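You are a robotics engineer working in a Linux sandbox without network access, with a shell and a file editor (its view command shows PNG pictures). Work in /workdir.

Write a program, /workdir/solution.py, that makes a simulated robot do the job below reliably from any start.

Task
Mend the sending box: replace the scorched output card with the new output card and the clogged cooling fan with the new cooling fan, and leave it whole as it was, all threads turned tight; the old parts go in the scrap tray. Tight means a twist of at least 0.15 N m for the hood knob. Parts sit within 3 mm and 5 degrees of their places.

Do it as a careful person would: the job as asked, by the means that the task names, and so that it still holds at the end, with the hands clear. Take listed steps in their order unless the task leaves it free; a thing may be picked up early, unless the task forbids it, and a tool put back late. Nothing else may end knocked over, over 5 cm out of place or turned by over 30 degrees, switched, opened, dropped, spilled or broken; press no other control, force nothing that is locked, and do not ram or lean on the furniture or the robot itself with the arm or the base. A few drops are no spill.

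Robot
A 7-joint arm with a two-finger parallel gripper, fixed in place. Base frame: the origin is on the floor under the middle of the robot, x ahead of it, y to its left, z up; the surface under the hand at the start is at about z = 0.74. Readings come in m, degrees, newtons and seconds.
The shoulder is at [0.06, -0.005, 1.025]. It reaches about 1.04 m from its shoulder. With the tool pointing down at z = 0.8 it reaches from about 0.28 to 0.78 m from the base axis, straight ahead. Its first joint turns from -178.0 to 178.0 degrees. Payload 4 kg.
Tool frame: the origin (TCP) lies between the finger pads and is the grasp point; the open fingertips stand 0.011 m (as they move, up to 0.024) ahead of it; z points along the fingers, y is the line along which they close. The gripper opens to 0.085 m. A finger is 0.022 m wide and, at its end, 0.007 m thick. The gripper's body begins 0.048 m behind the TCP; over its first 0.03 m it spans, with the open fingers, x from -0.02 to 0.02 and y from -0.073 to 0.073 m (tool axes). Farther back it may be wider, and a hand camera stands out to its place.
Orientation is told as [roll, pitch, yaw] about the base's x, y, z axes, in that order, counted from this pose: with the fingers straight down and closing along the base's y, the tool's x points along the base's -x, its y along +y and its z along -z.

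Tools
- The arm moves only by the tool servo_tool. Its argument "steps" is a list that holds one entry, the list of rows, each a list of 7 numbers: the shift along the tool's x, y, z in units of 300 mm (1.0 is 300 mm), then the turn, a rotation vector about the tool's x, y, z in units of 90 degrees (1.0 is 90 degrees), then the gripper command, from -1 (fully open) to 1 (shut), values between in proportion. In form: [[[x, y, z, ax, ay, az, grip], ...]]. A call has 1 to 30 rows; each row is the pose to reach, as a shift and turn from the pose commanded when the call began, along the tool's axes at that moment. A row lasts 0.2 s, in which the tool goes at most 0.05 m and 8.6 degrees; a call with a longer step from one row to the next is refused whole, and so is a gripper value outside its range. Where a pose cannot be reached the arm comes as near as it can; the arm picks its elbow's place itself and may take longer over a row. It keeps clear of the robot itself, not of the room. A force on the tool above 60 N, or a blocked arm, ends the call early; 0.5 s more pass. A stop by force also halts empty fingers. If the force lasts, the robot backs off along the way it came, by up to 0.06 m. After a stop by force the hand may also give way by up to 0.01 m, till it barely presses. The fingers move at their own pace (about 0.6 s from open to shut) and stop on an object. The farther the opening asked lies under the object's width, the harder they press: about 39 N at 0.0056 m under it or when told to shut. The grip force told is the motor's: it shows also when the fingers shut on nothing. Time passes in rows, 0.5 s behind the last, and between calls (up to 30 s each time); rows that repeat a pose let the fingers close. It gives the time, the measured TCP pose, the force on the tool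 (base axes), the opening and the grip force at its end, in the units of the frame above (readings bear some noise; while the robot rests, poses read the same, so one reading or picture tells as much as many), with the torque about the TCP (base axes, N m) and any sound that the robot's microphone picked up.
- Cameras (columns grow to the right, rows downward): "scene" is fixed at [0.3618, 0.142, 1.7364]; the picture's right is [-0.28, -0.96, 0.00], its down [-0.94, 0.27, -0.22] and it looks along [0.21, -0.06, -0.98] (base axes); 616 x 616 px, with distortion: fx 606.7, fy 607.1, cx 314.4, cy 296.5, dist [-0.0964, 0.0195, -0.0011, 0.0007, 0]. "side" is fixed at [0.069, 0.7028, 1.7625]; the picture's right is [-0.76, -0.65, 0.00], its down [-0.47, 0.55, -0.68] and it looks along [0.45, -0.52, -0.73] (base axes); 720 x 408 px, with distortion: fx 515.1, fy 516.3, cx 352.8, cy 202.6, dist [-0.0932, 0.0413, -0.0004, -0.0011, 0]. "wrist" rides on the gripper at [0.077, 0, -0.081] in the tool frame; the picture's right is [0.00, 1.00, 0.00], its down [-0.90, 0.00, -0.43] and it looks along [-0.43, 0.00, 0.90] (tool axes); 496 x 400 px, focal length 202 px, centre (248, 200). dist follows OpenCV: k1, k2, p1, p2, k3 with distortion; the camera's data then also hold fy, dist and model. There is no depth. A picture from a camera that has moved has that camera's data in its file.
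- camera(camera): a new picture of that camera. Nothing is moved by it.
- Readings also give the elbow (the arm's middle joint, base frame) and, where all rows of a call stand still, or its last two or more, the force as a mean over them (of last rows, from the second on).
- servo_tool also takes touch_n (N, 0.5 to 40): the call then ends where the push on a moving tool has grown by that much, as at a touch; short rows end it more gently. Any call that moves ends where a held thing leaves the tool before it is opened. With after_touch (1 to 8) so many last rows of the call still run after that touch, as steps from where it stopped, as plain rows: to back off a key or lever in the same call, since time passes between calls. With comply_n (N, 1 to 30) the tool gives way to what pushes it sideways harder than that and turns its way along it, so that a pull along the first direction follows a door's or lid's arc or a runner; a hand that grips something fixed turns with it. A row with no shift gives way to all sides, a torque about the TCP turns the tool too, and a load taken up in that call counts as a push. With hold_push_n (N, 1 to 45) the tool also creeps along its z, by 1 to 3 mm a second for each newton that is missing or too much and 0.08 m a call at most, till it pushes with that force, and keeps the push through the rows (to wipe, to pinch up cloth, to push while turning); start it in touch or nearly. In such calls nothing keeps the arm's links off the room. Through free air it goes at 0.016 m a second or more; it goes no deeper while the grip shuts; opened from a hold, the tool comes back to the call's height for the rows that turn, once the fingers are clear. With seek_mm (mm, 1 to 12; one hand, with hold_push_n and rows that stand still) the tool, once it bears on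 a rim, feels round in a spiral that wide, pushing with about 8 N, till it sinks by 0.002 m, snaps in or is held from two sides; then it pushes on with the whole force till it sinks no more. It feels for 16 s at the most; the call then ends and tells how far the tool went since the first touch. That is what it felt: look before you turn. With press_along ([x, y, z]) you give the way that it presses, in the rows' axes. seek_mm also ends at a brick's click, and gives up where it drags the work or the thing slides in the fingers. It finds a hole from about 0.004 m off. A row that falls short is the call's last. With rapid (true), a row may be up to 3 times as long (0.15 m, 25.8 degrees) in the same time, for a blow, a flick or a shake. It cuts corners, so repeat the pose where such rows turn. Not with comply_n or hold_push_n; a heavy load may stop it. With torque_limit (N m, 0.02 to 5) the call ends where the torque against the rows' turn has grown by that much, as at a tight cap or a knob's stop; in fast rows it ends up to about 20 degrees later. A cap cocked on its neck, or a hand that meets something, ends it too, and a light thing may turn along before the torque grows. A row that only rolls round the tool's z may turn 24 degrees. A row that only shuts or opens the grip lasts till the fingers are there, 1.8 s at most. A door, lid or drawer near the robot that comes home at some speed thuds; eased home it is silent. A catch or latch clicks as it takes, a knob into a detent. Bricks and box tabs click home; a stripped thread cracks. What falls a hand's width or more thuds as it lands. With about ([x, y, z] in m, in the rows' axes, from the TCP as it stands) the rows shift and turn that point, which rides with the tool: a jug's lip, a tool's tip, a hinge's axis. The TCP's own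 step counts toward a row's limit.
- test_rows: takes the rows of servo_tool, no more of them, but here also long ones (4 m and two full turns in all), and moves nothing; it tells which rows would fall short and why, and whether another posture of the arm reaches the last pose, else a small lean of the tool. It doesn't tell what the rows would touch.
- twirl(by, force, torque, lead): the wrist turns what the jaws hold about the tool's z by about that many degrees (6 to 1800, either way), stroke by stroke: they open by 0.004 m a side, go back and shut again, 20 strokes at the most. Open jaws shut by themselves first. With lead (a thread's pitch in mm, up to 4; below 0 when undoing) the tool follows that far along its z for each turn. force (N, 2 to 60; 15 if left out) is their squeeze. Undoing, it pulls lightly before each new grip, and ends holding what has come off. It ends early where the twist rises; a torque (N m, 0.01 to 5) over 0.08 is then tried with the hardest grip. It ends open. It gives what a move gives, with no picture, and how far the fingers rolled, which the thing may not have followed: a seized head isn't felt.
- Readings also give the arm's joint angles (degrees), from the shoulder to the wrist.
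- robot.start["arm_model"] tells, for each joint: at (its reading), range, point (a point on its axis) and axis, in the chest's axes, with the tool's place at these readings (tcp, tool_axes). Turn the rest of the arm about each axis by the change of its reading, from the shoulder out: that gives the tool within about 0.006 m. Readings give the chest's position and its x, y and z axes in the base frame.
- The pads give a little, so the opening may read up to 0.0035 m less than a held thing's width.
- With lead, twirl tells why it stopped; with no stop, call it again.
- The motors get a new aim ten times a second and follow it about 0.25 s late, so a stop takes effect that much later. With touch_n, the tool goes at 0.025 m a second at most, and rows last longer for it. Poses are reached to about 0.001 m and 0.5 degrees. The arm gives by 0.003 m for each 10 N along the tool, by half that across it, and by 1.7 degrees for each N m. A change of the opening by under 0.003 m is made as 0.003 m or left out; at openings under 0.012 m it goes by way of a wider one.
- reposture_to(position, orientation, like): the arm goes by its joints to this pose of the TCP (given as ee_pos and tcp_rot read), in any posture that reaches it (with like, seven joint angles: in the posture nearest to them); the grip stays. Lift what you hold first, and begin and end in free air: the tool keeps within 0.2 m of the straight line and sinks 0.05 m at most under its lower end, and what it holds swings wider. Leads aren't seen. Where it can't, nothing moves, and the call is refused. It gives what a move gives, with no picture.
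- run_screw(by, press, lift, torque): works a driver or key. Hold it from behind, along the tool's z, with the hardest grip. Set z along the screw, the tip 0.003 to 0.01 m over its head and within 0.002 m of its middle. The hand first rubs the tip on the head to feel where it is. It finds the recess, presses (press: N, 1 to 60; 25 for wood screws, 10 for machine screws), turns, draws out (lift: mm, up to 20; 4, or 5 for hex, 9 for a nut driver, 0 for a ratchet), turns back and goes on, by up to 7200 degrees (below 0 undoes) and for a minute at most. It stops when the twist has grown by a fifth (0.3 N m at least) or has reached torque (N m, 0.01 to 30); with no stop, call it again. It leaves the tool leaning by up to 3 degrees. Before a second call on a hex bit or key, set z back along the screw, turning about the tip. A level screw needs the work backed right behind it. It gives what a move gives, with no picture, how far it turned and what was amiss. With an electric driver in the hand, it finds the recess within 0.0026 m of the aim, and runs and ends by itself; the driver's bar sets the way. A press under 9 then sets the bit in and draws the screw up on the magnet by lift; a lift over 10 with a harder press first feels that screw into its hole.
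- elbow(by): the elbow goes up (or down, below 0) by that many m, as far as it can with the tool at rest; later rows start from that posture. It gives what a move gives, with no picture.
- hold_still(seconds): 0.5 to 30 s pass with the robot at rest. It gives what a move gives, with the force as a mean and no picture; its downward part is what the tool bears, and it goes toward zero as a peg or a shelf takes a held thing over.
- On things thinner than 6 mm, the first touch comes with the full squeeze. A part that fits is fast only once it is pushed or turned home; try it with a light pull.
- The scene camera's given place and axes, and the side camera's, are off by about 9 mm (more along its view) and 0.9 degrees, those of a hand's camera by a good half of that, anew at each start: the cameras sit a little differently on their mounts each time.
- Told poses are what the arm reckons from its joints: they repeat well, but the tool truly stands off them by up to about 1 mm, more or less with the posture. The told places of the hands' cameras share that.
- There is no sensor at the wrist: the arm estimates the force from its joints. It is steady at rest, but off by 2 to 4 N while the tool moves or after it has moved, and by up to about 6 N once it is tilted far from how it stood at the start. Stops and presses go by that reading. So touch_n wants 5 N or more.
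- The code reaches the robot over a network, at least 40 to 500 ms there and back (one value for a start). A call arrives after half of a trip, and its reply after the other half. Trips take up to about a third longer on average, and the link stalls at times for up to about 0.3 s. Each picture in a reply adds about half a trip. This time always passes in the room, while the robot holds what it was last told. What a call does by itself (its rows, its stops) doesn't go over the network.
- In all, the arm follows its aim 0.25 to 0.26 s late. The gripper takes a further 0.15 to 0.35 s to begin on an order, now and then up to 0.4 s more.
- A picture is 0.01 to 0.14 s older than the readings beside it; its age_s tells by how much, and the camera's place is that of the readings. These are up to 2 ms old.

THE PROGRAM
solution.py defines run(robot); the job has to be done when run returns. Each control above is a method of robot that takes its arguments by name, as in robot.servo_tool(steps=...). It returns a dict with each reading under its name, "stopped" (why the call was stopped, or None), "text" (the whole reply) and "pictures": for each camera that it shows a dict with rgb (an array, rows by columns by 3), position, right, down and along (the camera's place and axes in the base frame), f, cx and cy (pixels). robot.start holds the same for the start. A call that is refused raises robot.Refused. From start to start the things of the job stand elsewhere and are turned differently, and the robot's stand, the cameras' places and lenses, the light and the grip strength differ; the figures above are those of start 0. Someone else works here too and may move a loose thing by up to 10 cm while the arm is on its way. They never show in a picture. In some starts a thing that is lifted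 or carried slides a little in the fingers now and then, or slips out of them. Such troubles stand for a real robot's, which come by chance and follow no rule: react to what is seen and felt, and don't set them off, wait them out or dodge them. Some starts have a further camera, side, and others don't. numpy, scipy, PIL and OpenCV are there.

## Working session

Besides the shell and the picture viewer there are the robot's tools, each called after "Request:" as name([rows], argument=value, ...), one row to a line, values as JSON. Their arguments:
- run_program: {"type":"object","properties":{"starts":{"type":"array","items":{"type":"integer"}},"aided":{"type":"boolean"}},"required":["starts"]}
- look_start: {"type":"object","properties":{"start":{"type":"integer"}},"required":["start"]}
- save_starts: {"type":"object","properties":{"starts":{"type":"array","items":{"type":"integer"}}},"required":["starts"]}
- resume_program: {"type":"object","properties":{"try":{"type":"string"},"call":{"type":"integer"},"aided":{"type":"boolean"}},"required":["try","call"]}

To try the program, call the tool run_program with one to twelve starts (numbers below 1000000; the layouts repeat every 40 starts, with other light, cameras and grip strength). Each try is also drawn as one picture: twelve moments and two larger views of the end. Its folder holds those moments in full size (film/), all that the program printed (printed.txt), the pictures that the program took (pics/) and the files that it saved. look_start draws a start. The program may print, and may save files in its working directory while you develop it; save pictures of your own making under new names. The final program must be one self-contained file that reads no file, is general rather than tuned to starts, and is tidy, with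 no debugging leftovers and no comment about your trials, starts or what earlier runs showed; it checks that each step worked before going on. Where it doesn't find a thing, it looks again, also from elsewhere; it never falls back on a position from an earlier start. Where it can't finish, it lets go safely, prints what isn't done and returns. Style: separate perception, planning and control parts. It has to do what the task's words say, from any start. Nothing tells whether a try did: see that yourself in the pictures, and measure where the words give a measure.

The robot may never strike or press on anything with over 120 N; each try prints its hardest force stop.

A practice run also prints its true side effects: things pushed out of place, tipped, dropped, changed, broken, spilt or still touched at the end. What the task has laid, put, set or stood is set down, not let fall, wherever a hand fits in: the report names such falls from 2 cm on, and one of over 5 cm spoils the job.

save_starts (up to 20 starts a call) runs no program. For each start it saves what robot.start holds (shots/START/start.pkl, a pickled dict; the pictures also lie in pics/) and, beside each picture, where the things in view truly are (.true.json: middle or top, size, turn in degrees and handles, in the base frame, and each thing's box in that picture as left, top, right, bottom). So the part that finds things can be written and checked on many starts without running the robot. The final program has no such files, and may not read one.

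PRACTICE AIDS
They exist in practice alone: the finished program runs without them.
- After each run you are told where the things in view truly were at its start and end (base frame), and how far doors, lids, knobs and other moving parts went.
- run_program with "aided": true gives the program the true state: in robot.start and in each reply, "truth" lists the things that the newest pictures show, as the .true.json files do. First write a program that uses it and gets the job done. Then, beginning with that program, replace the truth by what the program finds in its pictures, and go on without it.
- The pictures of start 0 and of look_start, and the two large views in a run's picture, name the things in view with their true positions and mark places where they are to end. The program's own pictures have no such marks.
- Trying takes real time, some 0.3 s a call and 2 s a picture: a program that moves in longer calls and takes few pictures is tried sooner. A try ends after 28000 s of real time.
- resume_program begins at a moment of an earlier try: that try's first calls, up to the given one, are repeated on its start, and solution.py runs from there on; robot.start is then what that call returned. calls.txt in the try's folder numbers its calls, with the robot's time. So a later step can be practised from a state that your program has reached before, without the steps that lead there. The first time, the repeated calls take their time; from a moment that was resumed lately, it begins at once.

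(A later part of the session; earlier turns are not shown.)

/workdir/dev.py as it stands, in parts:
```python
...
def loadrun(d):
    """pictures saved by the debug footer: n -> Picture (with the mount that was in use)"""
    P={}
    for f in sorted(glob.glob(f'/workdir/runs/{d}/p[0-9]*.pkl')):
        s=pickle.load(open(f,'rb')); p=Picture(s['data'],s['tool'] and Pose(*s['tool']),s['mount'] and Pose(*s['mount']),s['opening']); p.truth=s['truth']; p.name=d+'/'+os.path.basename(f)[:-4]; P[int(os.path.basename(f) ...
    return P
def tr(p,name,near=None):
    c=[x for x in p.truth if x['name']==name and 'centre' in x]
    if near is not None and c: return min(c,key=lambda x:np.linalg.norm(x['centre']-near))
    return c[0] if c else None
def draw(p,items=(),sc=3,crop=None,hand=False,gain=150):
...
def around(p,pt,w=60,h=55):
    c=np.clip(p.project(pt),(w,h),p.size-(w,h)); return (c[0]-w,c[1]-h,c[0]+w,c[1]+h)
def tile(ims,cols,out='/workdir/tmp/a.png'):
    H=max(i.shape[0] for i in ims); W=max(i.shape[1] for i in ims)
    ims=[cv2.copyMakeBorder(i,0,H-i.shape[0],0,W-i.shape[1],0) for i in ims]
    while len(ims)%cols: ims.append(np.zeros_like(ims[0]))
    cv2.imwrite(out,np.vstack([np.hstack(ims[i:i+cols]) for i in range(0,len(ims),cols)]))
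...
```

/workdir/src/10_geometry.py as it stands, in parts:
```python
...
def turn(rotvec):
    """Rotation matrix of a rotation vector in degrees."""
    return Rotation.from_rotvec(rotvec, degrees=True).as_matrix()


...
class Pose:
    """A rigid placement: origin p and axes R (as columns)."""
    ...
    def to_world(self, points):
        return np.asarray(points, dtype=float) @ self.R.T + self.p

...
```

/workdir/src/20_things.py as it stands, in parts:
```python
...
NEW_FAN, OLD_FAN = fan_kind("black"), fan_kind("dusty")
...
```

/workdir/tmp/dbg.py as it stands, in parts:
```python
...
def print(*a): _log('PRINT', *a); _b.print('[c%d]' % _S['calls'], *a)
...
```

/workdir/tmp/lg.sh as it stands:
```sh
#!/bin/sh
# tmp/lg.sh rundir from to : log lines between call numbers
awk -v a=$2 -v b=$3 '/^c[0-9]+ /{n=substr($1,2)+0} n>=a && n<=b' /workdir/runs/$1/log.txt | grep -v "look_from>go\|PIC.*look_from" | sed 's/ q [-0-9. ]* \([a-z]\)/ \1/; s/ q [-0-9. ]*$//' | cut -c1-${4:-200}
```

Request:
run_program(starts=[54,55,56,58,59,60,61,62,63,64,65,66], aided=true)

```text
start 54: the program ran to its end; ended at 898 s after 221 calls; force stops 0; side effects: none; picture: runs/033_start54/film.png
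truly, at the start (base frame, m): cooling fan middle [0.805, 0.214, 0.765], turned 24.0 degrees; sending box hood middle [0.725, 0.03, 0.787], turned -90.0 degrees; output card middle [0.69, 0.223, 0.766], turned -69.0 degrees; hood knob middle [0.725, 0.03, 0.835], turned -90.0 degrees; scrap tray top [0.73, -0.205, 0.744], turned -90.0 degrees
truly, at the end (base frame, m): cooling fan middle [0.723, -0.032, 0.78], turned -91.0 degrees; sending box hood middle [0.724, 0.03, 0.787], turned -90.0 degrees; output card middle [0.698, 0.076, 0.779], turned 90.0 degrees; hood knob middle [0.723, 0.03, 0.835], turned -107.0 degrees; scorched output card middle [0.769, -0.205, 0.747], turned -179.0 degrees; clogged cooling fan middle [0.694, -0.206, 0.769], turned 0.0 degrees; scrap tray top [0.73, -0.205, 0.744], turned -90.0 degrees; sending box middle [0.723, 0.03, 0.788], turned -90.0 degrees; module puller middle [0.86, 0.01, 0.772], turned 180.0 degrees; spares holder middle [0.691, 0.224, 0.751], turned -69.0 degrees; scrap tray middle [0.73, -0.205, 0.755], turned -90.0 degrees; sending box leaflet middle [1.049, 0.02, 0.873], turned -85.0 degrees
[c220] The box is mended.

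start 55: the program ran to its end; ended at 886 s after 239 calls; force stops 0; side effects: none; picture: runs/033_start55/film.png
truly, at the start (base frame, m): cooling fan middle [0.602, 0.055, 0.765], turned 95.0 degrees; sending box hood middle [0.675, -0.07, 0.787], turned -90.0 degrees; output card middle [0.732, 0.148, 0.766], turned -80.0 degrees; hood knob middle [0.675, -0.07, 0.835], turned -90.0 degrees; scrap tray top [0.68, -0.305, 0.744], turned -90.0 degrees
truly, at the end (base frame, m): cooling fan middle [0.675, -0.132, 0.78], turned -89.0 degrees; sending box hood middle [0.675, -0.07, 0.787], turned -89.0 degrees; output card middle [0.648, -0.025, 0.779], turned 91.0 degrees; hood knob middle [0.674, -0.07, 0.835], turned -95.0 degrees; scorched output card middle [0.717, -0.306, 0.747], turned 1.0 degrees; clogged cooling fan middle [0.643, -0.305, 0.769], turned 0.0 degrees; scrap tray top [0.68, -0.305, 0.744], turned -90.0 degrees; sending box middle [0.674, -0.07, 0.788], turned -89.0 degrees; module puller middle [0.81, -0.09, 0.772], turned 180.0 degrees; sending box leaflet middle [0.958, -0.136, 0.873], turned -87.0 degrees; spares holder middle [0.732, 0.148, 0.751], turned -80.0 degrees; scrap tray middle [0.68, -0.305, 0.755], turned -90.0 degrees
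[c118] put the clogged fan in the scrap tray: the held thing slipped out of the fingers
[c238] The box is mended.

start 56: the program ran to its end; ended at 840 s after 209 calls; force stops 0; side effects: none; picture: runs/033_start56/film.png
truly, at the start (base frame, m): cooling fan middle [0.802, 0.112, 0.765], turned -145.0 degrees; sending box hood middle [0.675, -0.07, 0.787], turned -90.0 degrees; output card middle [0.694, 0.182, 0.766], turned -103.0 degrees; hood knob middle [0.675, -0.07, 0.835], turned -90.0 degrees; scrap tray top [0.68, -0.305, 0.744], turned -90.0 degrees; spares holder middle [0.693, 0.182, 0.751], turned -103.0 degrees
truly, at the end (base frame, m): cooling fan middle [0.675, -0.132, 0.78], turned 90.0 degrees; sending box hood middle [0.675, -0.071, 0.787], turned -90.0 degrees; output card middle [0.648, -0.024, 0.779], turned 91.0 degrees; hood knob middle [0.674, -0.07, 0.835], turned -91.0 degrees; scorched output card middle [0.718, -0.305, 0.747], turned 0.0 degrees; clogged cooling fan middle [0.642, -0.305, 0.769], turned 0.0 degrees; scrap tray top [0.68, -0.305, 0.744], turned -90.0 degrees; sending box middle [0.674, -0.07, 0.788], turned -90.0 degrees; module puller middle [0.81, -0.09, 0.772], turned 180.0 degrees; scrap tray middle [0.68, -0.305, 0.755], turned -90.0 degrees; spares holder middle [0.694, 0.182, 0.751], turned -103.0 degrees; sending box leaflet middle [0.996, -0.025, 0.873], turned -83.0 degrees
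[c208] The box is mended.

start 58: the program ran to its end; ended at 864 s after 210 calls; force stops 0; side effects: none; picture: runs/033_start58/film.png
truly, at the start (base frame, m): cooling fan middle [0.651, 0.247, 0.765], turned 102.0 degrees; sending box hood middle [0.625, -0.07, 0.787], turned -90.0 degrees; output card middle [0.583, 0.114, 0.766], turned -93.0 degrees; hood knob middle [0.625, -0.07, 0.835], turned -90.0 degrees; scrap tray top [0.63, -0.305, 0.744], turned -90.0 degrees; spares holder middle [0.583, 0.114, 0.751], turned -93.0 degrees; sending box middle [0.625, -0.07, 0.788], turned -90.0 degrees
truly, at the end (base frame, m): cooling fan middle [0.625, -0.133, 0.78], turned -89.0 degrees; sending box hood middle [0.625, -0.07, 0.787], turned -90.0 degrees; output card middle [0.598, -0.024, 0.778], turned 90.0 degrees; hood knob middle [0.624, -0.07, 0.835], turned 89.0 degrees; scorched output card middle [0.669, -0.304, 0.747], turned 0.0 degrees; clogged cooling fan middle [0.592, -0.305, 0.769], turned 0.0 degrees; scrap tray top [0.63, -0.305, 0.744], turned -90.0 degrees; sending box middle [0.624, -0.07, 0.788], turned -89.0 degrees; module puller middle [0.76, -0.09, 0.772], turned 180.0 degrees; spares holder middle [0.583, 0.114, 0.751], turned -93.0 degrees; sending box leaflet middle [0.896, -0.209, 0.873], turned -91.0 degrees; scrap tray middle [0.63, -0.305, 0.755], turned -90.0 degrees
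[c209] The box is mended.

start 59: the program ran to its end; ended at 860 s after 219 calls; force stops 0; side effects: none; picture: runs/033_start59/film.png
truly, at the start (base frame, m): cooling fan middle [0.497, 0.105, 0.765], turned -85.0 degrees; sending box hood middle [0.575, -0.12, 0.787], turned -90.0 degrees; output card middle [0.671, 0.084, 0.766], turned -91.0 degrees; hood knob middle [0.575, -0.12, 0.835], turned -90.0 degrees; scrap tray top [0.58, -0.355, 0.744], turned -90.0 degrees; spares holder middle [0.671, 0.084, 0.751], turned -91.0 degrees
truly, at the end (base frame, m): cooling fan middle [0.575, -0.181, 0.78], turned 90.0 degrees; sending box hood middle [0.575, -0.12, 0.787], turned -90.0 degrees; output card middle [0.549, -0.074, 0.779], turned 90.0 degrees; hood knob middle [0.575, -0.12, 0.835], turned 87.0 degrees; scorched output card middle [0.62, -0.358, 0.747], turned 0.0 degrees; clogged cooling fan middle [0.545, -0.355, 0.769], turned 0.0 degrees; scrap tray top [0.58, -0.355, 0.744], turned -90.0 degrees; sending box middle [0.575, -0.12, 0.788], turned -90.0 degrees; module puller middle [0.71, -0.14, 0.772], turned 180.0 degrees; spares holder middle [0.672, 0.084, 0.751], turned -91.0 degrees; scrap tray middle [0.58, -0.355, 0.755], turned -90.0 degrees; sending box leaflet middle [0.899, -0.142, 0.873], turned -85.0 degrees
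[c218] The box is mended.

start 60: the program ran to its end; ended at 855 s after 219 calls; force stops 0; side effects: none; picture: runs/033_start60/film.png
truly, at the start (base frame, m): cooling fan middle [0.711, 0.168, 0.765], turned 97.0 degrees; sending box hood middle [0.575, -0.02, 0.787], turned -90.0 degrees; output card middle [0.594, 0.17, 0.766], turned -68.0 degrees; hood knob middle [0.575, -0.02, 0.835], turned -90.0 degrees; scrap tray top [0.58, -0.255, 0.744], turned -90.0 degrees; sending box middle [0.575, -0.02, 0.788], turned -90.0 degrees; module puller middle [0.71, -0.04, 0.772], turned 180.0 degrees; spares holder middle [0.593, 0.17, 0.751], turned -68.0 degrees; scrap tray middle [0.58, -0.255, 0.755], turned -90.0 degrees
truly, at the end (base frame, m): cooling fan middle [0.575, -0.082, 0.78], turned -90.0 degrees; sending box hood middle [0.575, -0.02, 0.787], turned -90.0 degrees; output card middle [0.548, 0.026, 0.779], turned 90.0 degrees; hood knob middle [0.574, -0.02, 0.835], turned 76.0 degrees; scorched output card middle [0.618, -0.255, 0.747], turned 179.0 degrees; clogged cooling fan middle [0.542, -0.255, 0.769], turned 0.0 degrees; scrap tray top [0.58, -0.255, 0.744], turned -90.0 degrees; sending box middle [0.574, -0.02, 0.788], turned -90.0 degrees; module puller middle [0.71, -0.04, 0.772], turned 180.0 degrees; spares holder middle [0.594, 0.17, 0.751], turned -68.0 degrees; sending box leaflet middle [0.859, 0.062, 0.873], turned -88.0 degrees; scrap tray middle [0.58, -0.255, 0.755], turned -90.0 degrees
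[c218] The box is mended.

start 61: the program ran to its end; ended at 808 s after 209 calls; force stops 0; side effects: none; picture: runs/033_start61/film.png
truly, at the start (base frame, m): cooling fan middle [0.47, 0.189, 0.765], turned 39.0 degrees; sending box hood middle [0.625, 0.03, 0.787], turned -90.0 degrees; output card middle [0.718, 0.236, 0.766], turned -119.0 degrees; hood knob middle [0.625, 0.03, 0.835], turned -90.0 degrees; scrap tray top [0.63, -0.205, 0.744], turned -90.0 degrees; scrap tray middle [0.63, -0.205, 0.755], turned -90.0 degrees; sending box middle [0.625, 0.03, 0.788], turned -90.0 degrees; module puller middle [0.76, 0.01, 0.772], turned 180.0 degrees
truly, at the end (base frame, m): cooling fan middle [0.624, -0.032, 0.78], turned -90.0 degrees; sending box hood middle [0.624, 0.03, 0.787], turned -89.0 degrees; output card middle [0.598, 0.076, 0.779], turned -90.0 degrees; hood knob middle [0.624, 0.03, 0.835], turned 68.0 degrees; scorched output card middle [0.668, -0.205, 0.747], turned -180.0 degrees; clogged cooling fan middle [0.591, -0.205, 0.769], turned 0.0 degrees; scrap tray top [0.63, -0.205, 0.744], turned -90.0 degrees; sending box middle [0.624, 0.03, 0.788], turned -89.0 degrees; module puller middle [0.76, 0.01, 0.772], turned 180.0 degrees; spares holder middle [0.718, 0.236, 0.751], turned -119.0 degrees; scrap tray middle [0.63, -0.205, 0.755], turned -90.0 degrees; sending box leaflet middle [0.949, 0.092, 0.873], turned -84.0 degrees
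[c208] The box is mended.

start 62: the program ran to its end; ended at 850 s after 209 calls; force stops 0; side effects: none; picture: runs/033_start62/film.png
truly, at the start (base frame, m): cooling fan middle [0.537, 0.105, 0.765], turned 100.0 degrees; sending box hood middle [0.675, 0.08, 0.787], turned -90.0 degrees; output card middle [0.756, 0.29, 0.766], turned -61.0 degrees; hood knob middle [0.675, 0.08, 0.835], turned -90.0 degrees; scrap tray top [0.68, -0.155, 0.744], turned -90.0 degrees; sending box middle [0.675, 0.08, 0.788], turned -90.0 degrees; scrap tray middle [0.68, -0.155, 0.755], turned -90.0 degrees; module puller middle [0.81, 0.06, 0.772], turned 180.0 degrees
truly, at the end (base frame, m): cooling fan middle [0.675, 0.018, 0.78], turned 91.0 degrees; sending box hood middle [0.674, 0.079, 0.787], turned -89.0 degrees; output card middle [0.648, 0.125, 0.778], turned -89.0 degrees; hood knob middle [0.674, 0.08, 0.835], turned 67.0 degrees; scorched output card middle [0.721, -0.155, 0.747], turned -180.0 degrees; clogged cooling fan middle [0.643, -0.156, 0.769], turned -180.0 degrees; scrap tray top [0.68, -0.155, 0.744], turned -90.0 degrees; sending box middle [0.674, 0.08, 0.788], turned -89.0 degrees; module puller middle [0.81, 0.06, 0.772], turned 180.0 degrees; spares holder middle [0.755, 0.29, 0.751], turned -61.0 degrees; scrap tray middle [0.68, -0.155, 0.755], turned -90.0 degrees; sending box leaflet middle [0.986, 0.092, 0.873], turned -98.0 degrees
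[c208] The box is mended.

start 63: the program ran to its end; ended at 1268 s after 315 calls; force stops 0; side effects: none; picture: runs/033_start63/film.png
truly, at the start (base frame, m): cooling fan middle [0.539, 0.315, 0.765], turned -47.0 degrees; sending box hood middle [0.675, 0.08, 0.787], turned -90.0 degrees; output card middle [0.748, 0.34, 0.766], turned -124.0 degrees; hood knob middle [0.675, 0.08, 0.835], turned -90.0 degrees; scrap tray top [0.68, -0.155, 0.744], turned -90.0 degrees
truly, at the end (base frame, m): cooling fan middle [0.674, 0.018, 0.78], turned -90.0 degrees; sending box hood middle [0.674, 0.08, 0.787], turned -90.0 degrees; output card middle [0.648, 0.126, 0.779], turned -89.0 degrees; hood knob middle [0.675, 0.08, 0.835], turned -125.0 degrees; scorched output card middle [0.718, -0.154, 0.747], turned 179.0 degrees; clogged cooling fan middle [0.642, -0.155, 0.769], turned -180.0 degrees; scrap tray top [0.68, -0.155, 0.744], turned -90.0 degrees; sending box middle [0.675, 0.08, 0.788], turned -90.0 degrees; module puller middle [0.81, 0.06, 0.772], turned 180.0 degrees; scrap tray middle [0.68, -0.155, 0.755], turned -90.0 degrees; spares holder middle [0.748, 0.339, 0.751], turned -124.0 degrees; sending box leaflet middle [1.011, 0.113, 0.873], turned -88.0 degrees
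[c162] fit the new fan: the new fan does not sit in its place
[c220] fit the new fan: the arm fell short of its goal
[c314] The box is mended.

start 64: the program ran to its end; ended at 1069 s after 280 calls; force stops 0; side effects: none; picture: runs/033_start64/film.png
truly, at the start (base frame, m): cooling fan middle [0.405, 0.157, 0.765], turned 145.0 degrees; sending box hood middle [0.575, 0.03, 0.787], turned -90.0 degrees; output card middle [0.69, 0.237, 0.766], turned -89.0 degrees; hood knob middle [0.575, 0.03, 0.835], turned -90.0 degrees; scrap tray top [0.58, -0.205, 0.744], turned -90.0 degrees; sending box middle [0.575, 0.03, 0.788], turned -90.0 degrees; scrap tray middle [0.58, -0.205, 0.755], turned -90.0 degrees; module puller middle [0.71, 0.01, 0.772], turned 180.0 degrees; sending box leaflet middle [0.855, 0.027, 0.873], turned -86.0 degrees; spares holder middle [0.689, 0.237, 0.751], turned -89.0 degrees
truly, at the end (base frame, m): cooling fan middle [0.575, -0.032, 0.78], turned 90.0 degrees; sending box hood middle [0.575, 0.029, 0.787], turned -90.0 degrees; output card middle [0.548, 0.076, 0.778], turned -89.0 degrees; hood knob middle [0.574, 0.03, 0.835], turned -178.0 degrees; scorched output card middle [0.618, -0.204, 0.747], turned -179.0 degrees; clogged cooling fan middle [0.543, -0.205, 0.769], turned 0.0 degrees; scrap tray top [0.58, -0.205, 0.744], turned -90.0 degrees; sending box middle [0.574, 0.03, 0.788], turned -90.0 degrees; module puller middle [0.71, 0.01, 0.772], turned 180.0 degrees; sending box leaflet middle [0.855, 0.027, 0.873], turned -86.0 degrees; spares holder middle [0.689, 0.237, 0.751], turned -89.0 degrees; scrap tray middle [0.58, -0.205, 0.755], turned -90.0 degrees
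[c32] take off the hood knob: the held thing slipped out of the fingers
[c231] screw the hood knob on tight: the held thing slipped out of the fingers
[c279] The box is mended.

start 65: the program ran to its end; ended at 842 s after 211 calls; force stops 0; side effects: none; picture: runs/033_start65/film.png
truly, at the start (base frame, m): cooling fan middle [0.733, 0.126, 0.765], turned -114.0 degrees; sending box hood middle [0.725, -0.02, 0.787], turned -90.0 degrees; output card middle [0.667, 0.207, 0.766], turned -83.0 degrees; hood knob middle [0.725, -0.02, 0.835], turned -90.0 degrees; scrap tray top [0.73, -0.255, 0.744], turned -90.0 degrees; spares holder middle [0.667, 0.207, 0.751], turned -83.0 degrees
truly, at the end (base frame, m): cooling fan middle [0.725, -0.082, 0.78], turned 91.0 degrees; sending box hood middle [0.725, -0.02, 0.787], turned -89.0 degrees; output card middle [0.698, 0.025, 0.779], turned -89.0 degrees; hood knob middle [0.724, -0.02, 0.835], turned -121.0 degrees; scorched output card middle [0.768, -0.258, 0.747], turned -180.0 degrees; clogged cooling fan middle [0.693, -0.256, 0.769], turned 0.0 degrees; scrap tray top [0.73, -0.255, 0.744], turned -90.0 degrees; sending box middle [0.724, -0.02, 0.788], turned -89.0 degrees; module puller middle [0.86, -0.04, 0.772], turned 180.0 degrees; spares holder middle [0.667, 0.207, 0.751], turned -83.0 degrees; scrap tray middle [0.73, -0.255, 0.755], turned -90.0 degrees; sending box leaflet middle [1.03, 0.007, 0.873], turned -81.0 degrees
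[c210] The box is mended.

start 66: the program ran to its end; ended at 852 s after 216 calls; force stops 0; side effects: none; picture: runs/033_start66/film.png
truly, at the start (base frame, m): cooling fan middle [0.508, -0.057, 0.765], turned -102.0 degrees; sending box hood middle [0.625, -0.07, 0.787], turned -90.0 degrees; output card middle [0.539, 0.16, 0.766], turned -100.0 degrees; hood knob middle [0.625, -0.07, 0.835], turned -90.0 degrees; scrap tray top [0.63, -0.305, 0.744], turned -90.0 degrees; scrap tray middle [0.63, -0.305, 0.755], turned -90.0 degrees
truly, at the end (base frame, m): cooling fan middle [0.626, -0.131, 0.78], turned 90.0 degrees; sending box hood middle [0.626, -0.07, 0.787], turned -90.0 degrees; output card middle [0.6, -0.023, 0.779], turned 89.0 degrees; hood knob middle [0.626, -0.069, 0.835], turned -142.0 degrees; scorched output card middle [0.669, -0.307, 0.747], turned 1.0 degrees; clogged cooling fan middle [0.594, -0.305, 0.769], turned 0.0 degrees; scrap tray top [0.63, -0.305, 0.744], turned -90.0 degrees; sending box middle [0.626, -0.069, 0.788], turned -90.0 degrees; module puller middle [0.76, -0.09, 0.772], turned 180.0 degrees; sending box leaflet middle [0.914, -0.106, 0.873], turned -92.0 degrees; scrap tray middle [0.63, -0.305, 0.755], turned -90.0 degrees; spares holder middle [0.54, 0.16, 0.751], turned -100.0 degrees
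[c158] put the hood back: the hood or something near it is no longer where it was
[c215] The box is mended.
```

```bash
cd /workdir; tmp/lg.sh 033_start63 140 262 175 | grep -v "genexpr" | sed 's/fit_part>//'
```

```text
    search NEW_FAN [539.8 314.7 763.3] y43.1 t0.0 score 0.93 supp 1.00 0.9s
    plan_move new fan w 50/66 dislike 3 yaw 133 lean [ 0. -0.] 0.1s
c142 t582 fetch>pick_up>take>reach_for>go [0.5388, 0.3146, 0.8305] [0.2, 0.0, 133.2] F [-0.5, -0.1, 0.9] w 0.0659 0.1
c143 PIC 43 fetch>pick_up>take>reach_for>confirm
c144 t585 fetch>pick_up>take>reach_for>close_in [0.5389, 0.3145, 0.816] [0.2, 0.0, 133.2] F [0.6, 0.3, 1.3] w 0.0659 0.0
c145 t587 fetch>pick_up>take>reach_for>close_in>feel [0.5397, 0.315, 0.7865] [0.2, 0.0, 133.2] F [0.4, -0.1, 1.5] w 0.0659 0.1
c146 t589 fetch>pick_up>take>reach_for>close_in>move [0.5397, 0.315, 0.7866] [0.2, 0.0, 133.2] F [0.4, -0.1, 1.6] w 0.0659 0.1
c147 t591 fetch>pick_up>take>close_on>close_on>set_opening [0.5397, 0.315, 0.7867] [0.2, 0.0, 133.2] F [1.0, 0.4, 1.7] w 0.05 30.5
c148 t594 fetch>pick_up>take>lift [0.5391, 0.3151, 0.8146] [0.2, 0.0, 133.2] F [-0.5, 0.8, 0.4] w 0.05 30.9
c149 t602 hover>go [0.6741, 0.017, 0.8469] [0.3, 0.0, -89.9] F [-0.3, 0.6, 1.5] w 0.05 30.5
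c150 PIC 44 hover
    fit measure_box [674.8  79.3 738.7] y0.2 t0.0 x [ 0.03 -0.31 -0.23  0.02 -0.03  0.01] supp 1.00 n 333
    pose_in_hand NEW_FAN [ 0.7 -0.1 23.6] moved [ 0.5  -0.08  0.41] rot [ 0.02 -1.06  0.  ] supp 0.43 n 42 spread [0.3  0.5  0.94] 0.0s
c151 t607 measure_grip>go [0.5324, 0.1472, 0.8289] [-0.2, 0.0, -89.8] F [0.0, -1.5, 1.1] w 0.05 31.1
c152 PIC 45 measure_grip
    pose_in_hand NEW_FAN [ 0.9  0.  32. ] moved [0.62 0.04 8.83] rot [  0.16 -13.58  -0.21] supp 0.91 n 55 spread [0.61 0.85 0.37] 0.5s
c153 t613 hover>go [0.6746, 0.0086, 0.8294] [0.2, 13.6, -89.8] F [-0.3, -0.3, 0.2] w 0.05 30.5
c154 PIC 46 hover
    fit measure_box [674.9  79.8 738.8] y0.2 t0.0 x [ 0.11  0.48 -0.16 -0.05 -0.01 -0.01] supp 1.00 n 386
c155 t615 fit_part [0.6741, 0.0095, 0.8268] [0.2, 13.6, -89.8] F [1.1, 0.6, 0.2] w 0.05 31.0
c156 t619 sink_fan>feel [0.675, 0.0086, 0.8126] [0.3, 13.6, -89.9] F [-1.0, -0.4, 0.7] w 0.05 30.7 stopped in row 11: TOUCH
    height_over 2.8 off [ 0.05 -0.79]
c157 t620 let_go>set_opening [0.6746, 0.0093, 0.8126] [0.3, 13.6, -89.9] F [-0.6, -0.2, 0.4] w 0.0659 0.0
c158 t623 let_go [0.6744, -0.0012, 0.8566] [0.3, 13.6, -89.9] F [-0.1, -0.4, 2.1] w 0.0659 0.1
    fit measure_box [674.8  79.6 738.7] y0.2 t0.1 x [-0.11 -0.2  -0.26 -0.03 -0.06  0.04] supp 0.96 n 565
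    fit check_seated [675.6  17.3 779.2] y0.4 t0.3 x [ 0.55 -0.24  0.3   0.03  0.26  0.13] supp 0.26 n 34
PRINT fit the new fan: the new fan does not sit in its place
    fit measure_box [674.9  79.4 738.6] y0.2 t0.1 x [ 0.09 -0.1  -0.33 -0.13 -0.02 -0.03] supp 0.96 n 1154
    search NEW_FAN [676.9 -24.3 747. ] y86.4 t90.0 score 0.68 supp 0.64 6.4s
    search_tumbled NEW_FAN [675.9 -24.8 754.7] y-1.5 t68.7 score 0.68 supp 0.76 5.3s
    search NEW_FAN [679.8 -24.4 746.6] y85.8 t90.0 score 0.73 supp 0.43 0.6s
    search NEW_FAN [676.5 -23.5 748.5] y87.6 t90.0 score 0.70 supp 0.60 4.1s
    search_tumbled NEW_FAN [676.  -25.  754.5] y178.4 t110.9 score 0.73 supp 0.81 18.7s
    plan_move new fan None 0.1s
    plan_move new fan w 50/62 dislike 86 yaw 88 lean [-19.14   0.65] 1.9s
c183 t710 fetch>pick_up>take>reach_for>go [0.677, -0.0008, 0.8153] [0.3, 19.0, 88.6] F [1.1, -0.1, 1.0] w 0.0619 0.0
c184 PIC 59 fetch>pick_up>take>reach_for>confirm
c185 t713 fetch>pick_up>take>reach_for>close_in [0.6769, -0.0053, 0.8018] [0.3, 18.9, 88.6] F [1.1, -0.1, 0.7] w 0.0619 0.1
c186 t716 fetch>pick_up>take>reach_for>close_in>feel [0.676, -0.0153, 0.7728] [0.3, 19.0, 88.6] F [1.3, -1.8, -0.1] w 0.0619 0.1
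c187 t717 fetch>pick_up>take>reach_for>close_in>move [0.6762, -0.015, 0.7732] [0.3, 19.0, 88.6] F [1.3, -1.7, -0.1] w 0.0619 0.1
c188 t720 fetch>pick_up>take>close_on>close_on>set_opening [0.6762, -0.015, 0.7733] [0.3, 19.0, 88.6] F [1.2, -1.7, -0.2] w 0.05 30.3
c189 t723 fetch>pick_up>take>lift [0.6761, -0.0149, 0.8015] [0.3, 19.0, 88.6] F [2.1, -1.0, -0.4] w 0.05 31.0
c190 t730 fetch>pick_up>empty_hand>park>lower>go [0.5838, 0.081, 0.8808] [29.9, 3.9, -111.8] F [0.4, 1.4, -0.8] w 0.05 30.6
c191 t736 fetch>pick_up>empty_hand>park>lower>go [0.5191, 0.1471, 0.8143] [-0.1, -50.3, -0.1] F [-2.6, 0.6, -0.2] w 0.05 30.7
c192 t741 fetch>pick_up>empty_hand>park>lower>feel [0.5188, 0.1474, 0.7827] [0.0, -50.2, -0.2] F [-0.7, 0.1, 0.9] w 0.05 30.8 stopped in row 19: TOUCH
    height_over 3.0 off [0.08 0.14]
c193 t743 fetch>pick_up>empty_hand>park>let_go>set_opening [0.5188, 0.1476, 0.7828] [-0.1, -50.2, -0.1] F [-0.2, 0.3, 0.3] w 0.0619 0.0
c194 t745 fetch>pick_up>empty_hand>park>let_go [0.5022, 0.1622, 0.8116] [-0.1, -50.3, -0.1] F [1.3, -0.5, 1.0] w 0.0619 0.1
    search NEW_FAN [536.  147.8 763.9] y89.7 t0.0 score 0.98 supp 1.00 0.6s
    plan_move new fan w 50/66 dislike 2 yaw 180 lean [-0.  0.] 0.1s
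c199 t760 fetch>pick_up>take>reach_for>go [0.536, 0.1482, 0.8314] [0.1, 0.0, 179.8] F [-1.6, 0.1, 1.4] w 0.0659 0.0
c200 PIC 62 fetch>pick_up>take>reach_for>confirm
c201 t762 fetch>pick_up>take>reach_for>close_in [0.5357, 0.1482, 0.8171] [0.1, 0.0, 179.8] F [0.3, -0.1, 1.0] w 0.0659 0.0
c202 t764 fetch>pick_up>take>reach_for>close_in>feel [0.5361, 0.1485, 0.7867] [0.1, 0.0, 179.8] F [1.9, -1.3, 0.3] w 0.0659 0.0
c203 t766 fetch>pick_up>take>reach_for>close_in>move [0.5361, 0.1486, 0.7867] [0.1, 0.0, 179.9] F [2.2, -1.4, 1.1] w 0.0659 0.1
c204 t768 fetch>pick_up>take>close_on>close_on>set_opening [0.5362, 0.1484, 0.7869] [0.1, 0.0, 179.4] F [0.7, 0.4, 0.0] w 0.05 30.8
c205 t772 fetch>pick_up>take>lift [0.5358, 0.1486, 0.8153] [0.1, 0.0, 179.4] F [1.6, 0.6, -0.2] w 0.05 31.0
c206 t777 hover>go [0.6745, 0.0174, 0.8462] [0.3, 0.2, -90.0] F [-1.8, -1.5, 1.0] w 0.05 30.9
c207 PIC 63 hover
    fit measure_box [674.8  79.4 738.8] y0.2 t0.1 x [-0.15 -0.03 -0.13 -0.04 -0.07  0.01] supp 1.00 n 333
    pose_in_hand NEW_FAN [-0.3  0.  22.8] moved [-0.14  0.01  0.02] rot [ 0.03 -0.41 -0.03] supp 0.37 n 43 spread [0.33 0.51 1.  ] 0.0s
c208 t783 measure_grip>go [0.5332, 0.1475, 0.8288] [0.0, 0.1, -90.0] F [-0.8, 0.3, 0.2] w 0.05 30.8
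c209 PIC 64 measure_grip
    pose_in_hand NEW_FAN [ 2.8 -0.  28.2] moved [ 2.95 -0.02  5.36] rot [  0.12 -14.85  -0.23] supp 0.95 n 57 spread [0.71 0.98 0.42] 0.7s
c210 t789 hover>go [0.6748, 0.0072, 0.8249] [0.1, 15.1, -90.0] F [-1.8, -0.7, 1.3] w 0.05 31.1
c211 PIC 65 hover
    fit measure_box [675.   79.8 739. ] y0.2 t0.1 x [ 0.21  0.42  0.07 -0.04 -0.04 -0.  ] supp 1.00 n 384
c212 t791 fit_part [0.6751, 0.0072, 0.8223] [0.1, 15.1, -90.0] F [0.0, 0.4, 0.5] w 0.05 30.5
c213 t793 sink_fan>feel [0.6754, 0.0074, 0.8167] [0.1, 15.0, -90.0] F [-0.1, -0.7, 1.1] w 0.05 30.7 stopped in row 6: TOUCH
    height_over 11.3 off [-0.24  0.49]
c214 t805 sink_fan>seek [0.6752, 0.0146, 0.805] [0.3, 13.6, -90.6] F [-0.1, -1.0, 0.9] w 0.05 31.7 the tool went since the first touch: [-0.0002, 0.0076, -0.0088] | s
    height_over -0.7 off [-0.26 -6.06]
c215 t807 let_go>set_opening [0.6752, 0.0146, 0.805] [0.3, 13.7, -90.6] F [0.0, -0.7, 0.6] w 0.0659 0.1
c216 t809 let_go [0.6757, 0.0035, 0.849] [0.3, 13.7, -90.6] F [-0.3, -1.2, -0.4] w 0.0659 0.0
PRINT fit the new fan: the arm fell short of its goal
c221 t819 unwind [0.6736, 0.0822, 0.9169] [0.0, 0.0, 158.0] F [-0.2, -1.1, 0.5] w 0.0848 0.1 out of reach, approached as far as the arm can: row 1 (row 1: joint 7 at its end (
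c222 t834 unwind>reposture [0.4809, 0.054, 1.0753] [0.2, 0.3, -172.1] F [0.5, -1.1, 0.5] w 0.0848 0.1
    search NEW_FAN [674.6  10.9 746.4] y0.1 t90.0 score 0.43 supp 0.75 1.1s
    search NEW_FAN [670.   10.9 746.6] y89.8 t90.0 score 0.40 supp 0.49 1.7s
    search_tumbled NEW_FAN [675.4  17.5 778.7] y-179.9 t179.7 score 0.84 supp 0.93 9.4s
    plan_move new fan w 50/66 dislike 4 yaw -90 lean [-0.31 -0.08] 0.1s
c235 t874 fetch>pick_up>take>reach_for>go [0.6752, 0.018, 0.8467] [0.0, -0.2, -89.8] F [-0.2, -0.2, 1.5] w 0.0659 0.0
c236 PIC 73 fetch>pick_up>take>reach_for>confirm
    fit measure_box [674.6  79.4 738.5] y0.2 t0.0 x [-0.4  -0.39 -0.47  0.01 -0.04 -0.02] supp 1.00 n 332
c237 t877 fetch>pick_up>take>reach_for>close_in [0.6746, 0.0175, 0.8317] [0.0, -0.2, -89.8] F [-1.4, -1.2, -0.3] w 0.0659 0.1
c238 t879 fetch>pick_up>take>reach_for>close_in>feel [0.6748, 0.0169, 0.8018] [0.0, -0.2, -89.8] F [-0.4, -0.6, 0.4] w 0.0659 0.0
c239 t881 fetch>pick_up>take>reach_for>close_in>move [0.6749, 0.0171, 0.8021] [0.0, -0.2, -89.8] F [-0.4, -0.6, 0.4] w 0.0659 0.0
c240 t883 fetch>pick_up>take>close_on>close_on>set_opening [0.6748, 0.0177, 0.8018] [0.0, 0.3, -89.8] F [0.4, 0.2, 0.3] w 0.05 31.0
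c241 t886 fetch>pick_up>take>lift [0.675, 0.017, 0.8302] [0.1, 0.4, -89.8] F [0.2, -0.1, -0.7] w 0.05 31.1
c242 t888 hover [0.675, 0.0177, 0.8474] [0.1, 0.4, -89.8] F [-1.9, -1.1, -1.5] w 0.05 30.4
c243 PIC 74 hover
    fit measure_box [674.7  79.4 738.6] y0.2 t0.0 x [ 0.16 -0.01 -0.3   0.01 -0.03  0.01] supp 1.00 n 332
    pose_in_hand NEW_FAN [-0.2 -0.  23.4] moved [ 0.16 -0.    0.56] rot [ 0.01 -1.35 -0.01] supp 0.58 n 43 spread [0.29 0.43 0.75] 0.1s
c244 t894 measure_grip>go [0.5324, 0.1473, 0.8292] [0.1, 0.3, -89.8] F [0.3, -0.2, -0.2] w 0.05 30.5
c245 PIC 75 measure_grip
    pose_in_hand NEW_FAN [ 2.7  0.  28.6] moved [3.08 0.01 5.68] rot [  0.01 -15.33  -0.05] supp 0.93 n 57 spread [0.74 1.02 0.42] 0.4s
c246 t900 hover>go [0.6752, 0.0069, 0.8261] [0.0, 15.8, -89.9] F [-2.1, 0.1, -0.4] w 0.05 31.1
c247 PIC 76 hover
    fit measure_box [674.8  79.7 738.6] y0.2 t0.0 x [ 0.07  0.27 -0.3  -0.03 -0.   -0.02] supp 1.00 n 379
c248 t902 fit_part [0.6749, 0.0079, 0.8225] [0.0, 15.8, -89.9] F [-0.6, -0.7, 1.5] w 0.05 30.6
c249 t905 sink_fan>feel [0.6752, 0.0074, 0.8125] [0.0, 15.8, -89.9] F [0.0, -0.7, 0.4] w 0.05 30.6 stopped in row 9: TOUCH
    height_over 6.8 off [-0.21 -0.07]
c250 t923 sink_fan>seek [0.6745, 0.0076, 0.8084] [0.0, 15.6, -91.8] F [-2.3, 0.9, 8.8] w 0.0504 31.0 the tool went since the first touch: [-0.0009, 0.0002, -0.004]
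    height_over 2.7 off [ 0.15 -0.17]
c251 t925 let_go>set_opening [0.6745, 0.0076, 0.8084] [0.0, 15.5, -91.8] F [-0.6, 1.5, 0.2] w 0.0659 0.0
c252 t928 let_go [0.673, -0.0047, 0.846] [-0.6, 15.6, -92.0] F [-1.2, 0.4, 1.7] w 0.0659 0.1
c253 t929 let_go [0.6736, -0.0045, 0.8521] [0.2, 15.5, -91.7] F [0.8, 1.7, -0.1] w 0.0659 0.1
    fit measure_box [674.6  79.6 738.8] y0.2 t0.0 x [-0.2  -0.16 -0.17 -0.   -0.03 -0.02] supp 0.97 n 567
    fit check_seated [674.8  18.4 775.6] y-179.7 t0.3 x [ 0.06  0.81 -3.35 -0.18  0.19  0.18] supp 0.35 n 31
=== done fit the new fan c257
    fit measure_box [674.8  79.5 738.7] y0.1 t0.1 x [ 0.16 -0.03 -0.23 -0.   -0.08 -0.03] supp 0.97 n 564
```

```bash
cd /workdir && grep -h "pose_in_hand NEW_FAN" runs/033_*/log.txt runs/027_*/log.txt runs/026_*/log.txt | cut -c26-130; cat > tmp/t.py <<'E'
from dev import *
P=loadrun('033_start63'); ims=[]
def held(p,piv): return Pose(np.array(p)/1e3,turn([0,piv,0])@np.array([[0,1,0],[1,0,0],[0,0,-1.]]))
for n,a,b in ((44,held([.2,0,23.2],0),held([.9,0,32],-13.6)),(45,held([.2,0,23.2],0),held([.9,0,32],-13.6)),(64,held([-.2,0,22.8],0),held([2.8,0,28.2],-14.9))):
    p=P[n]; print(tr(p,'cooling fan'),p.tool.p)
    c=around(p,p.tool.to_world([0,0,.02]),62,62)
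    ims+=[draw(p,[],sc=3.6,crop=c,gain=260),draw(p,[(NEW_FAN.shape,p.tool@a)],sc=3.6,crop=c,gain=200),draw(p,[(NEW_FAN.shape,p.tool@b)],sc=3.6,crop=c,gain=200)]
tile(ims,3)
E
./py tmp/t.py
```

```text
[-5.  -0.2 22. ] moved [-0.53 -0.22 -0.13] rot [ 0.16  0.19 -0.07] supp 0.84 n 37 spread [0.39 0.56 0.66]
[-0.5  0.1 23.2] moved [-0.65  0.06 -0.12] rot [-0.01 -0.29 -0.  ] supp 0.72 n 43 spread [0.33 0.51 0.97]
[-2.1  0.  22.8] moved [-0.06  0.02 -0.31] rot [ 0.05  0.33 -0.05] supp 0.77 n 48 spread [0.27 0.38 0.57]
[-0.9 -0.1 23.2] moved [-0.42 -0.08 -0.1 ] rot [ 0.19 -0.23 -0.16] supp 0.73 n 44 spread [0.32 0.51 0.95]
[-0.2 -0.1 22.6] moved [-0.42 -0.05 -0.42] rot [-0.08  0.42  0.1 ] supp 0.74 n 46 spread [0.34 0.45 0.72]
[ 0.7  0.1 23.4] moved [0.56 0.06 0.66] rot [-0.01 -0.98 -0.01] supp 0.38 n 40 spread [0.35 0.53 0.99] 0.
[ 0.4  0.1 28.9] moved [0.29 0.06 6.15] rot [-0.06 -0.54  0.02] supp 1.00 n 63 spread [0.32 0.42 0.35] 0.
[-0.1 -0.1 22.9] moved [-0.12 -0.14 -0.2 ] rot [ 0.16  0.29 -0.12] supp 0.84 n 44 spread [0.3  0.51 0.94]
[-0.5  0.1 24. ] moved [-0.4   0.14  0.25] rot [ 0.03 -0.56 -0.04] supp 0.72 n 47 spread [0.27 0.44 0.95]
[ 0.7 -0.1 23.6] moved [ 0.5  -0.08  0.41] rot [ 0.02 -1.06  0.  ] supp 0.43 n 42 spread [0.3  0.5  0.94]
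[ 0.9  0.  32. ] moved [0.62 0.04 8.83] rot [  0.16 -13.58  -0.21] supp 0.91 n 55 spread [0.61 0.85 0.37]
[-0.3  0.  22.8] moved [-0.14  0.01  0.02] rot [ 0.03 -0.41 -0.03] supp 0.37 n 43 spread [0.33 0.51 1.  ]
[ 2.8 -0.  28.2] moved [ 2.95 -0.02  5.36] rot [  0.12 -14.85  -0.23] supp 0.95 n 57 spread [0.71 0.98 0.
[-0.2 -0.  23.4] moved [ 0.16 -0.    0.56] rot [ 0.01 -1.35 -0.01] supp 0.58 n 43 spread [0.29 0.43 0.75]
[ 2.7  0.  28.6] moved [3.08 0.01 5.68] rot [  0.01 -15.33  -0.05] supp 0.93 n 57 spread [0.74 1.02 0.42]
[ 0.   0.1 23.5] moved [0.01 0.07 0.22] rot [ 0.04 -0.31 -0.05] supp 0.88 n 50 spread [0.32 0.38 0.72] 0.
[-0.   0.1 22.4] moved [0.1  0.13 0.1 ] rot [-0.1  -0.28  0.07] supp 0.90 n 40 spread [0.33 0.53 0.96] 0.
[-2.5  0.  22.7] moved [-2.12  0.04 -0.34] rot [-0.1 -0.3  0.1] supp 0.87 n 46 spread [0.28 0.44 0.66] 0.
[-0.4 -0.  22.5] moved [-0.08 -0.01 -0.2 ] rot [-0.13  0.03  0.12] supp 0.77 n 47 spread [0.35 0.43 0.74]
[-0.1  0.1 22.8] moved [-0.4   0.15 -0.3 ] rot [ 0.08 -0.08 -0.08] supp 0.96 n 46 spread [0.28 0.42 0.7 ]
[-0.1  0.3 22.8] moved [-0.34  0.28 -0.34] rot [ 0.09  0.21 -0.14] supp 0.93 n 44 spread [0.31 0.44 0.7 ]
[-4.2 -0.1 22.4] moved [-0.16 -0.14  0.05] rot [ 0.01 -0.01  0.01] supp 1.00 n 34 spread [0.38 0.58 0.64]
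[-0.1 -0.1 22.7] moved [-0.45 -0.1  -0.49] rot [ 0.17  0.21 -0.13] supp 0.72 n 47 spread [0.35 0.45 0.81]
[-1.   0.1 23.2] moved [-0.44  0.12 -0.13] rot [ 0.03  0.1  -0.03] supp 1.00 n 49 spread [0.27 0.42 0.96]
[-4.8 -0.  21.9] moved [ 0.8  -0.04  0.15] rot [-0.    1.01  0.01] supp 1.00 n 35 spread [0.43 0.57 0.38]
[-0.2  0.  23.6] moved [-0.27  0.03  0.05] rot [ 0.16  0.15 -0.22] supp 0.78 n 45 spread [0.25 0.39 0.64]
[ 7.7 -0.3 20.5] moved [ 0.15 -0.29 -0.02] rot [-0.03 -0.08  0.15] supp 0.97 n 86 spread [0.18 0.12 1.06]
[-0.   0.1 23.4] moved [ 0.19  0.06 -0.03] rot [ 0.08  0.08 -0.09] supp 0.78 n 40 spread [0.34 0.53 0.97]
[-0.1  0.1 22.7] moved [ 0.1   0.11 -0.28] rot [-0.13  0.25  0.1 ] supp 0.83 n 46 spread [0.35 0.44 0.77]
[-0.1  0.1 23.3] moved [-0.01  0.07  0.05] rot [ 0.13 -0.18 -0.15] supp 0.81 n 43 spread [0.33 0.52 0.96]
[-0.2  0.  23.3] moved [-0.4   0.03 -0.09] rot [ 0.1  -0.07 -0.09] supp 0.74 n 42 spread [0.29 0.52 0.92]
[-0.2 -0.  22.8] moved [-0.45 -0.04 -0.22] rot [ 0.3   0.09 -0.25] supp 0.84 n 44 spread [0.3  0.43 0.69]
[-0.3  0.2 23.6] moved [-0.54  0.18  0.11] rot [ 0.02 -0.87 -0.05] supp 0.81 n 43 spread [0.31 0.51 0.94]
{'name': 'cooling fan', 'centre': [0.674, 0.019, 0.825], 'size': [0.015, 0.05, 0.05], 'yaw': 90.0, 'tilt': 0, 'foot_top_z': [0.8, 0.85]} [0.674 0.017 0.847]
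{'name': 'cooling fan', 'centre': [0.532, 0.148, 0.807], 'size': [0.015, 0.05, 0.05], 'yaw': 90.0, 'tilt': 1, 'foot_top_z': [0.782, 0.833]} [0.532 0.147 0.829]
{'name': 'cooling fan', 'centre': [0.533, 0.148, 0.807], 'size': [0.015, 0.05, 0.05], 'yaw': -90.0, 'tilt': 180, 'foot_top_z': [0.782, 0.832]} [0.533 0.148 0.829]
```

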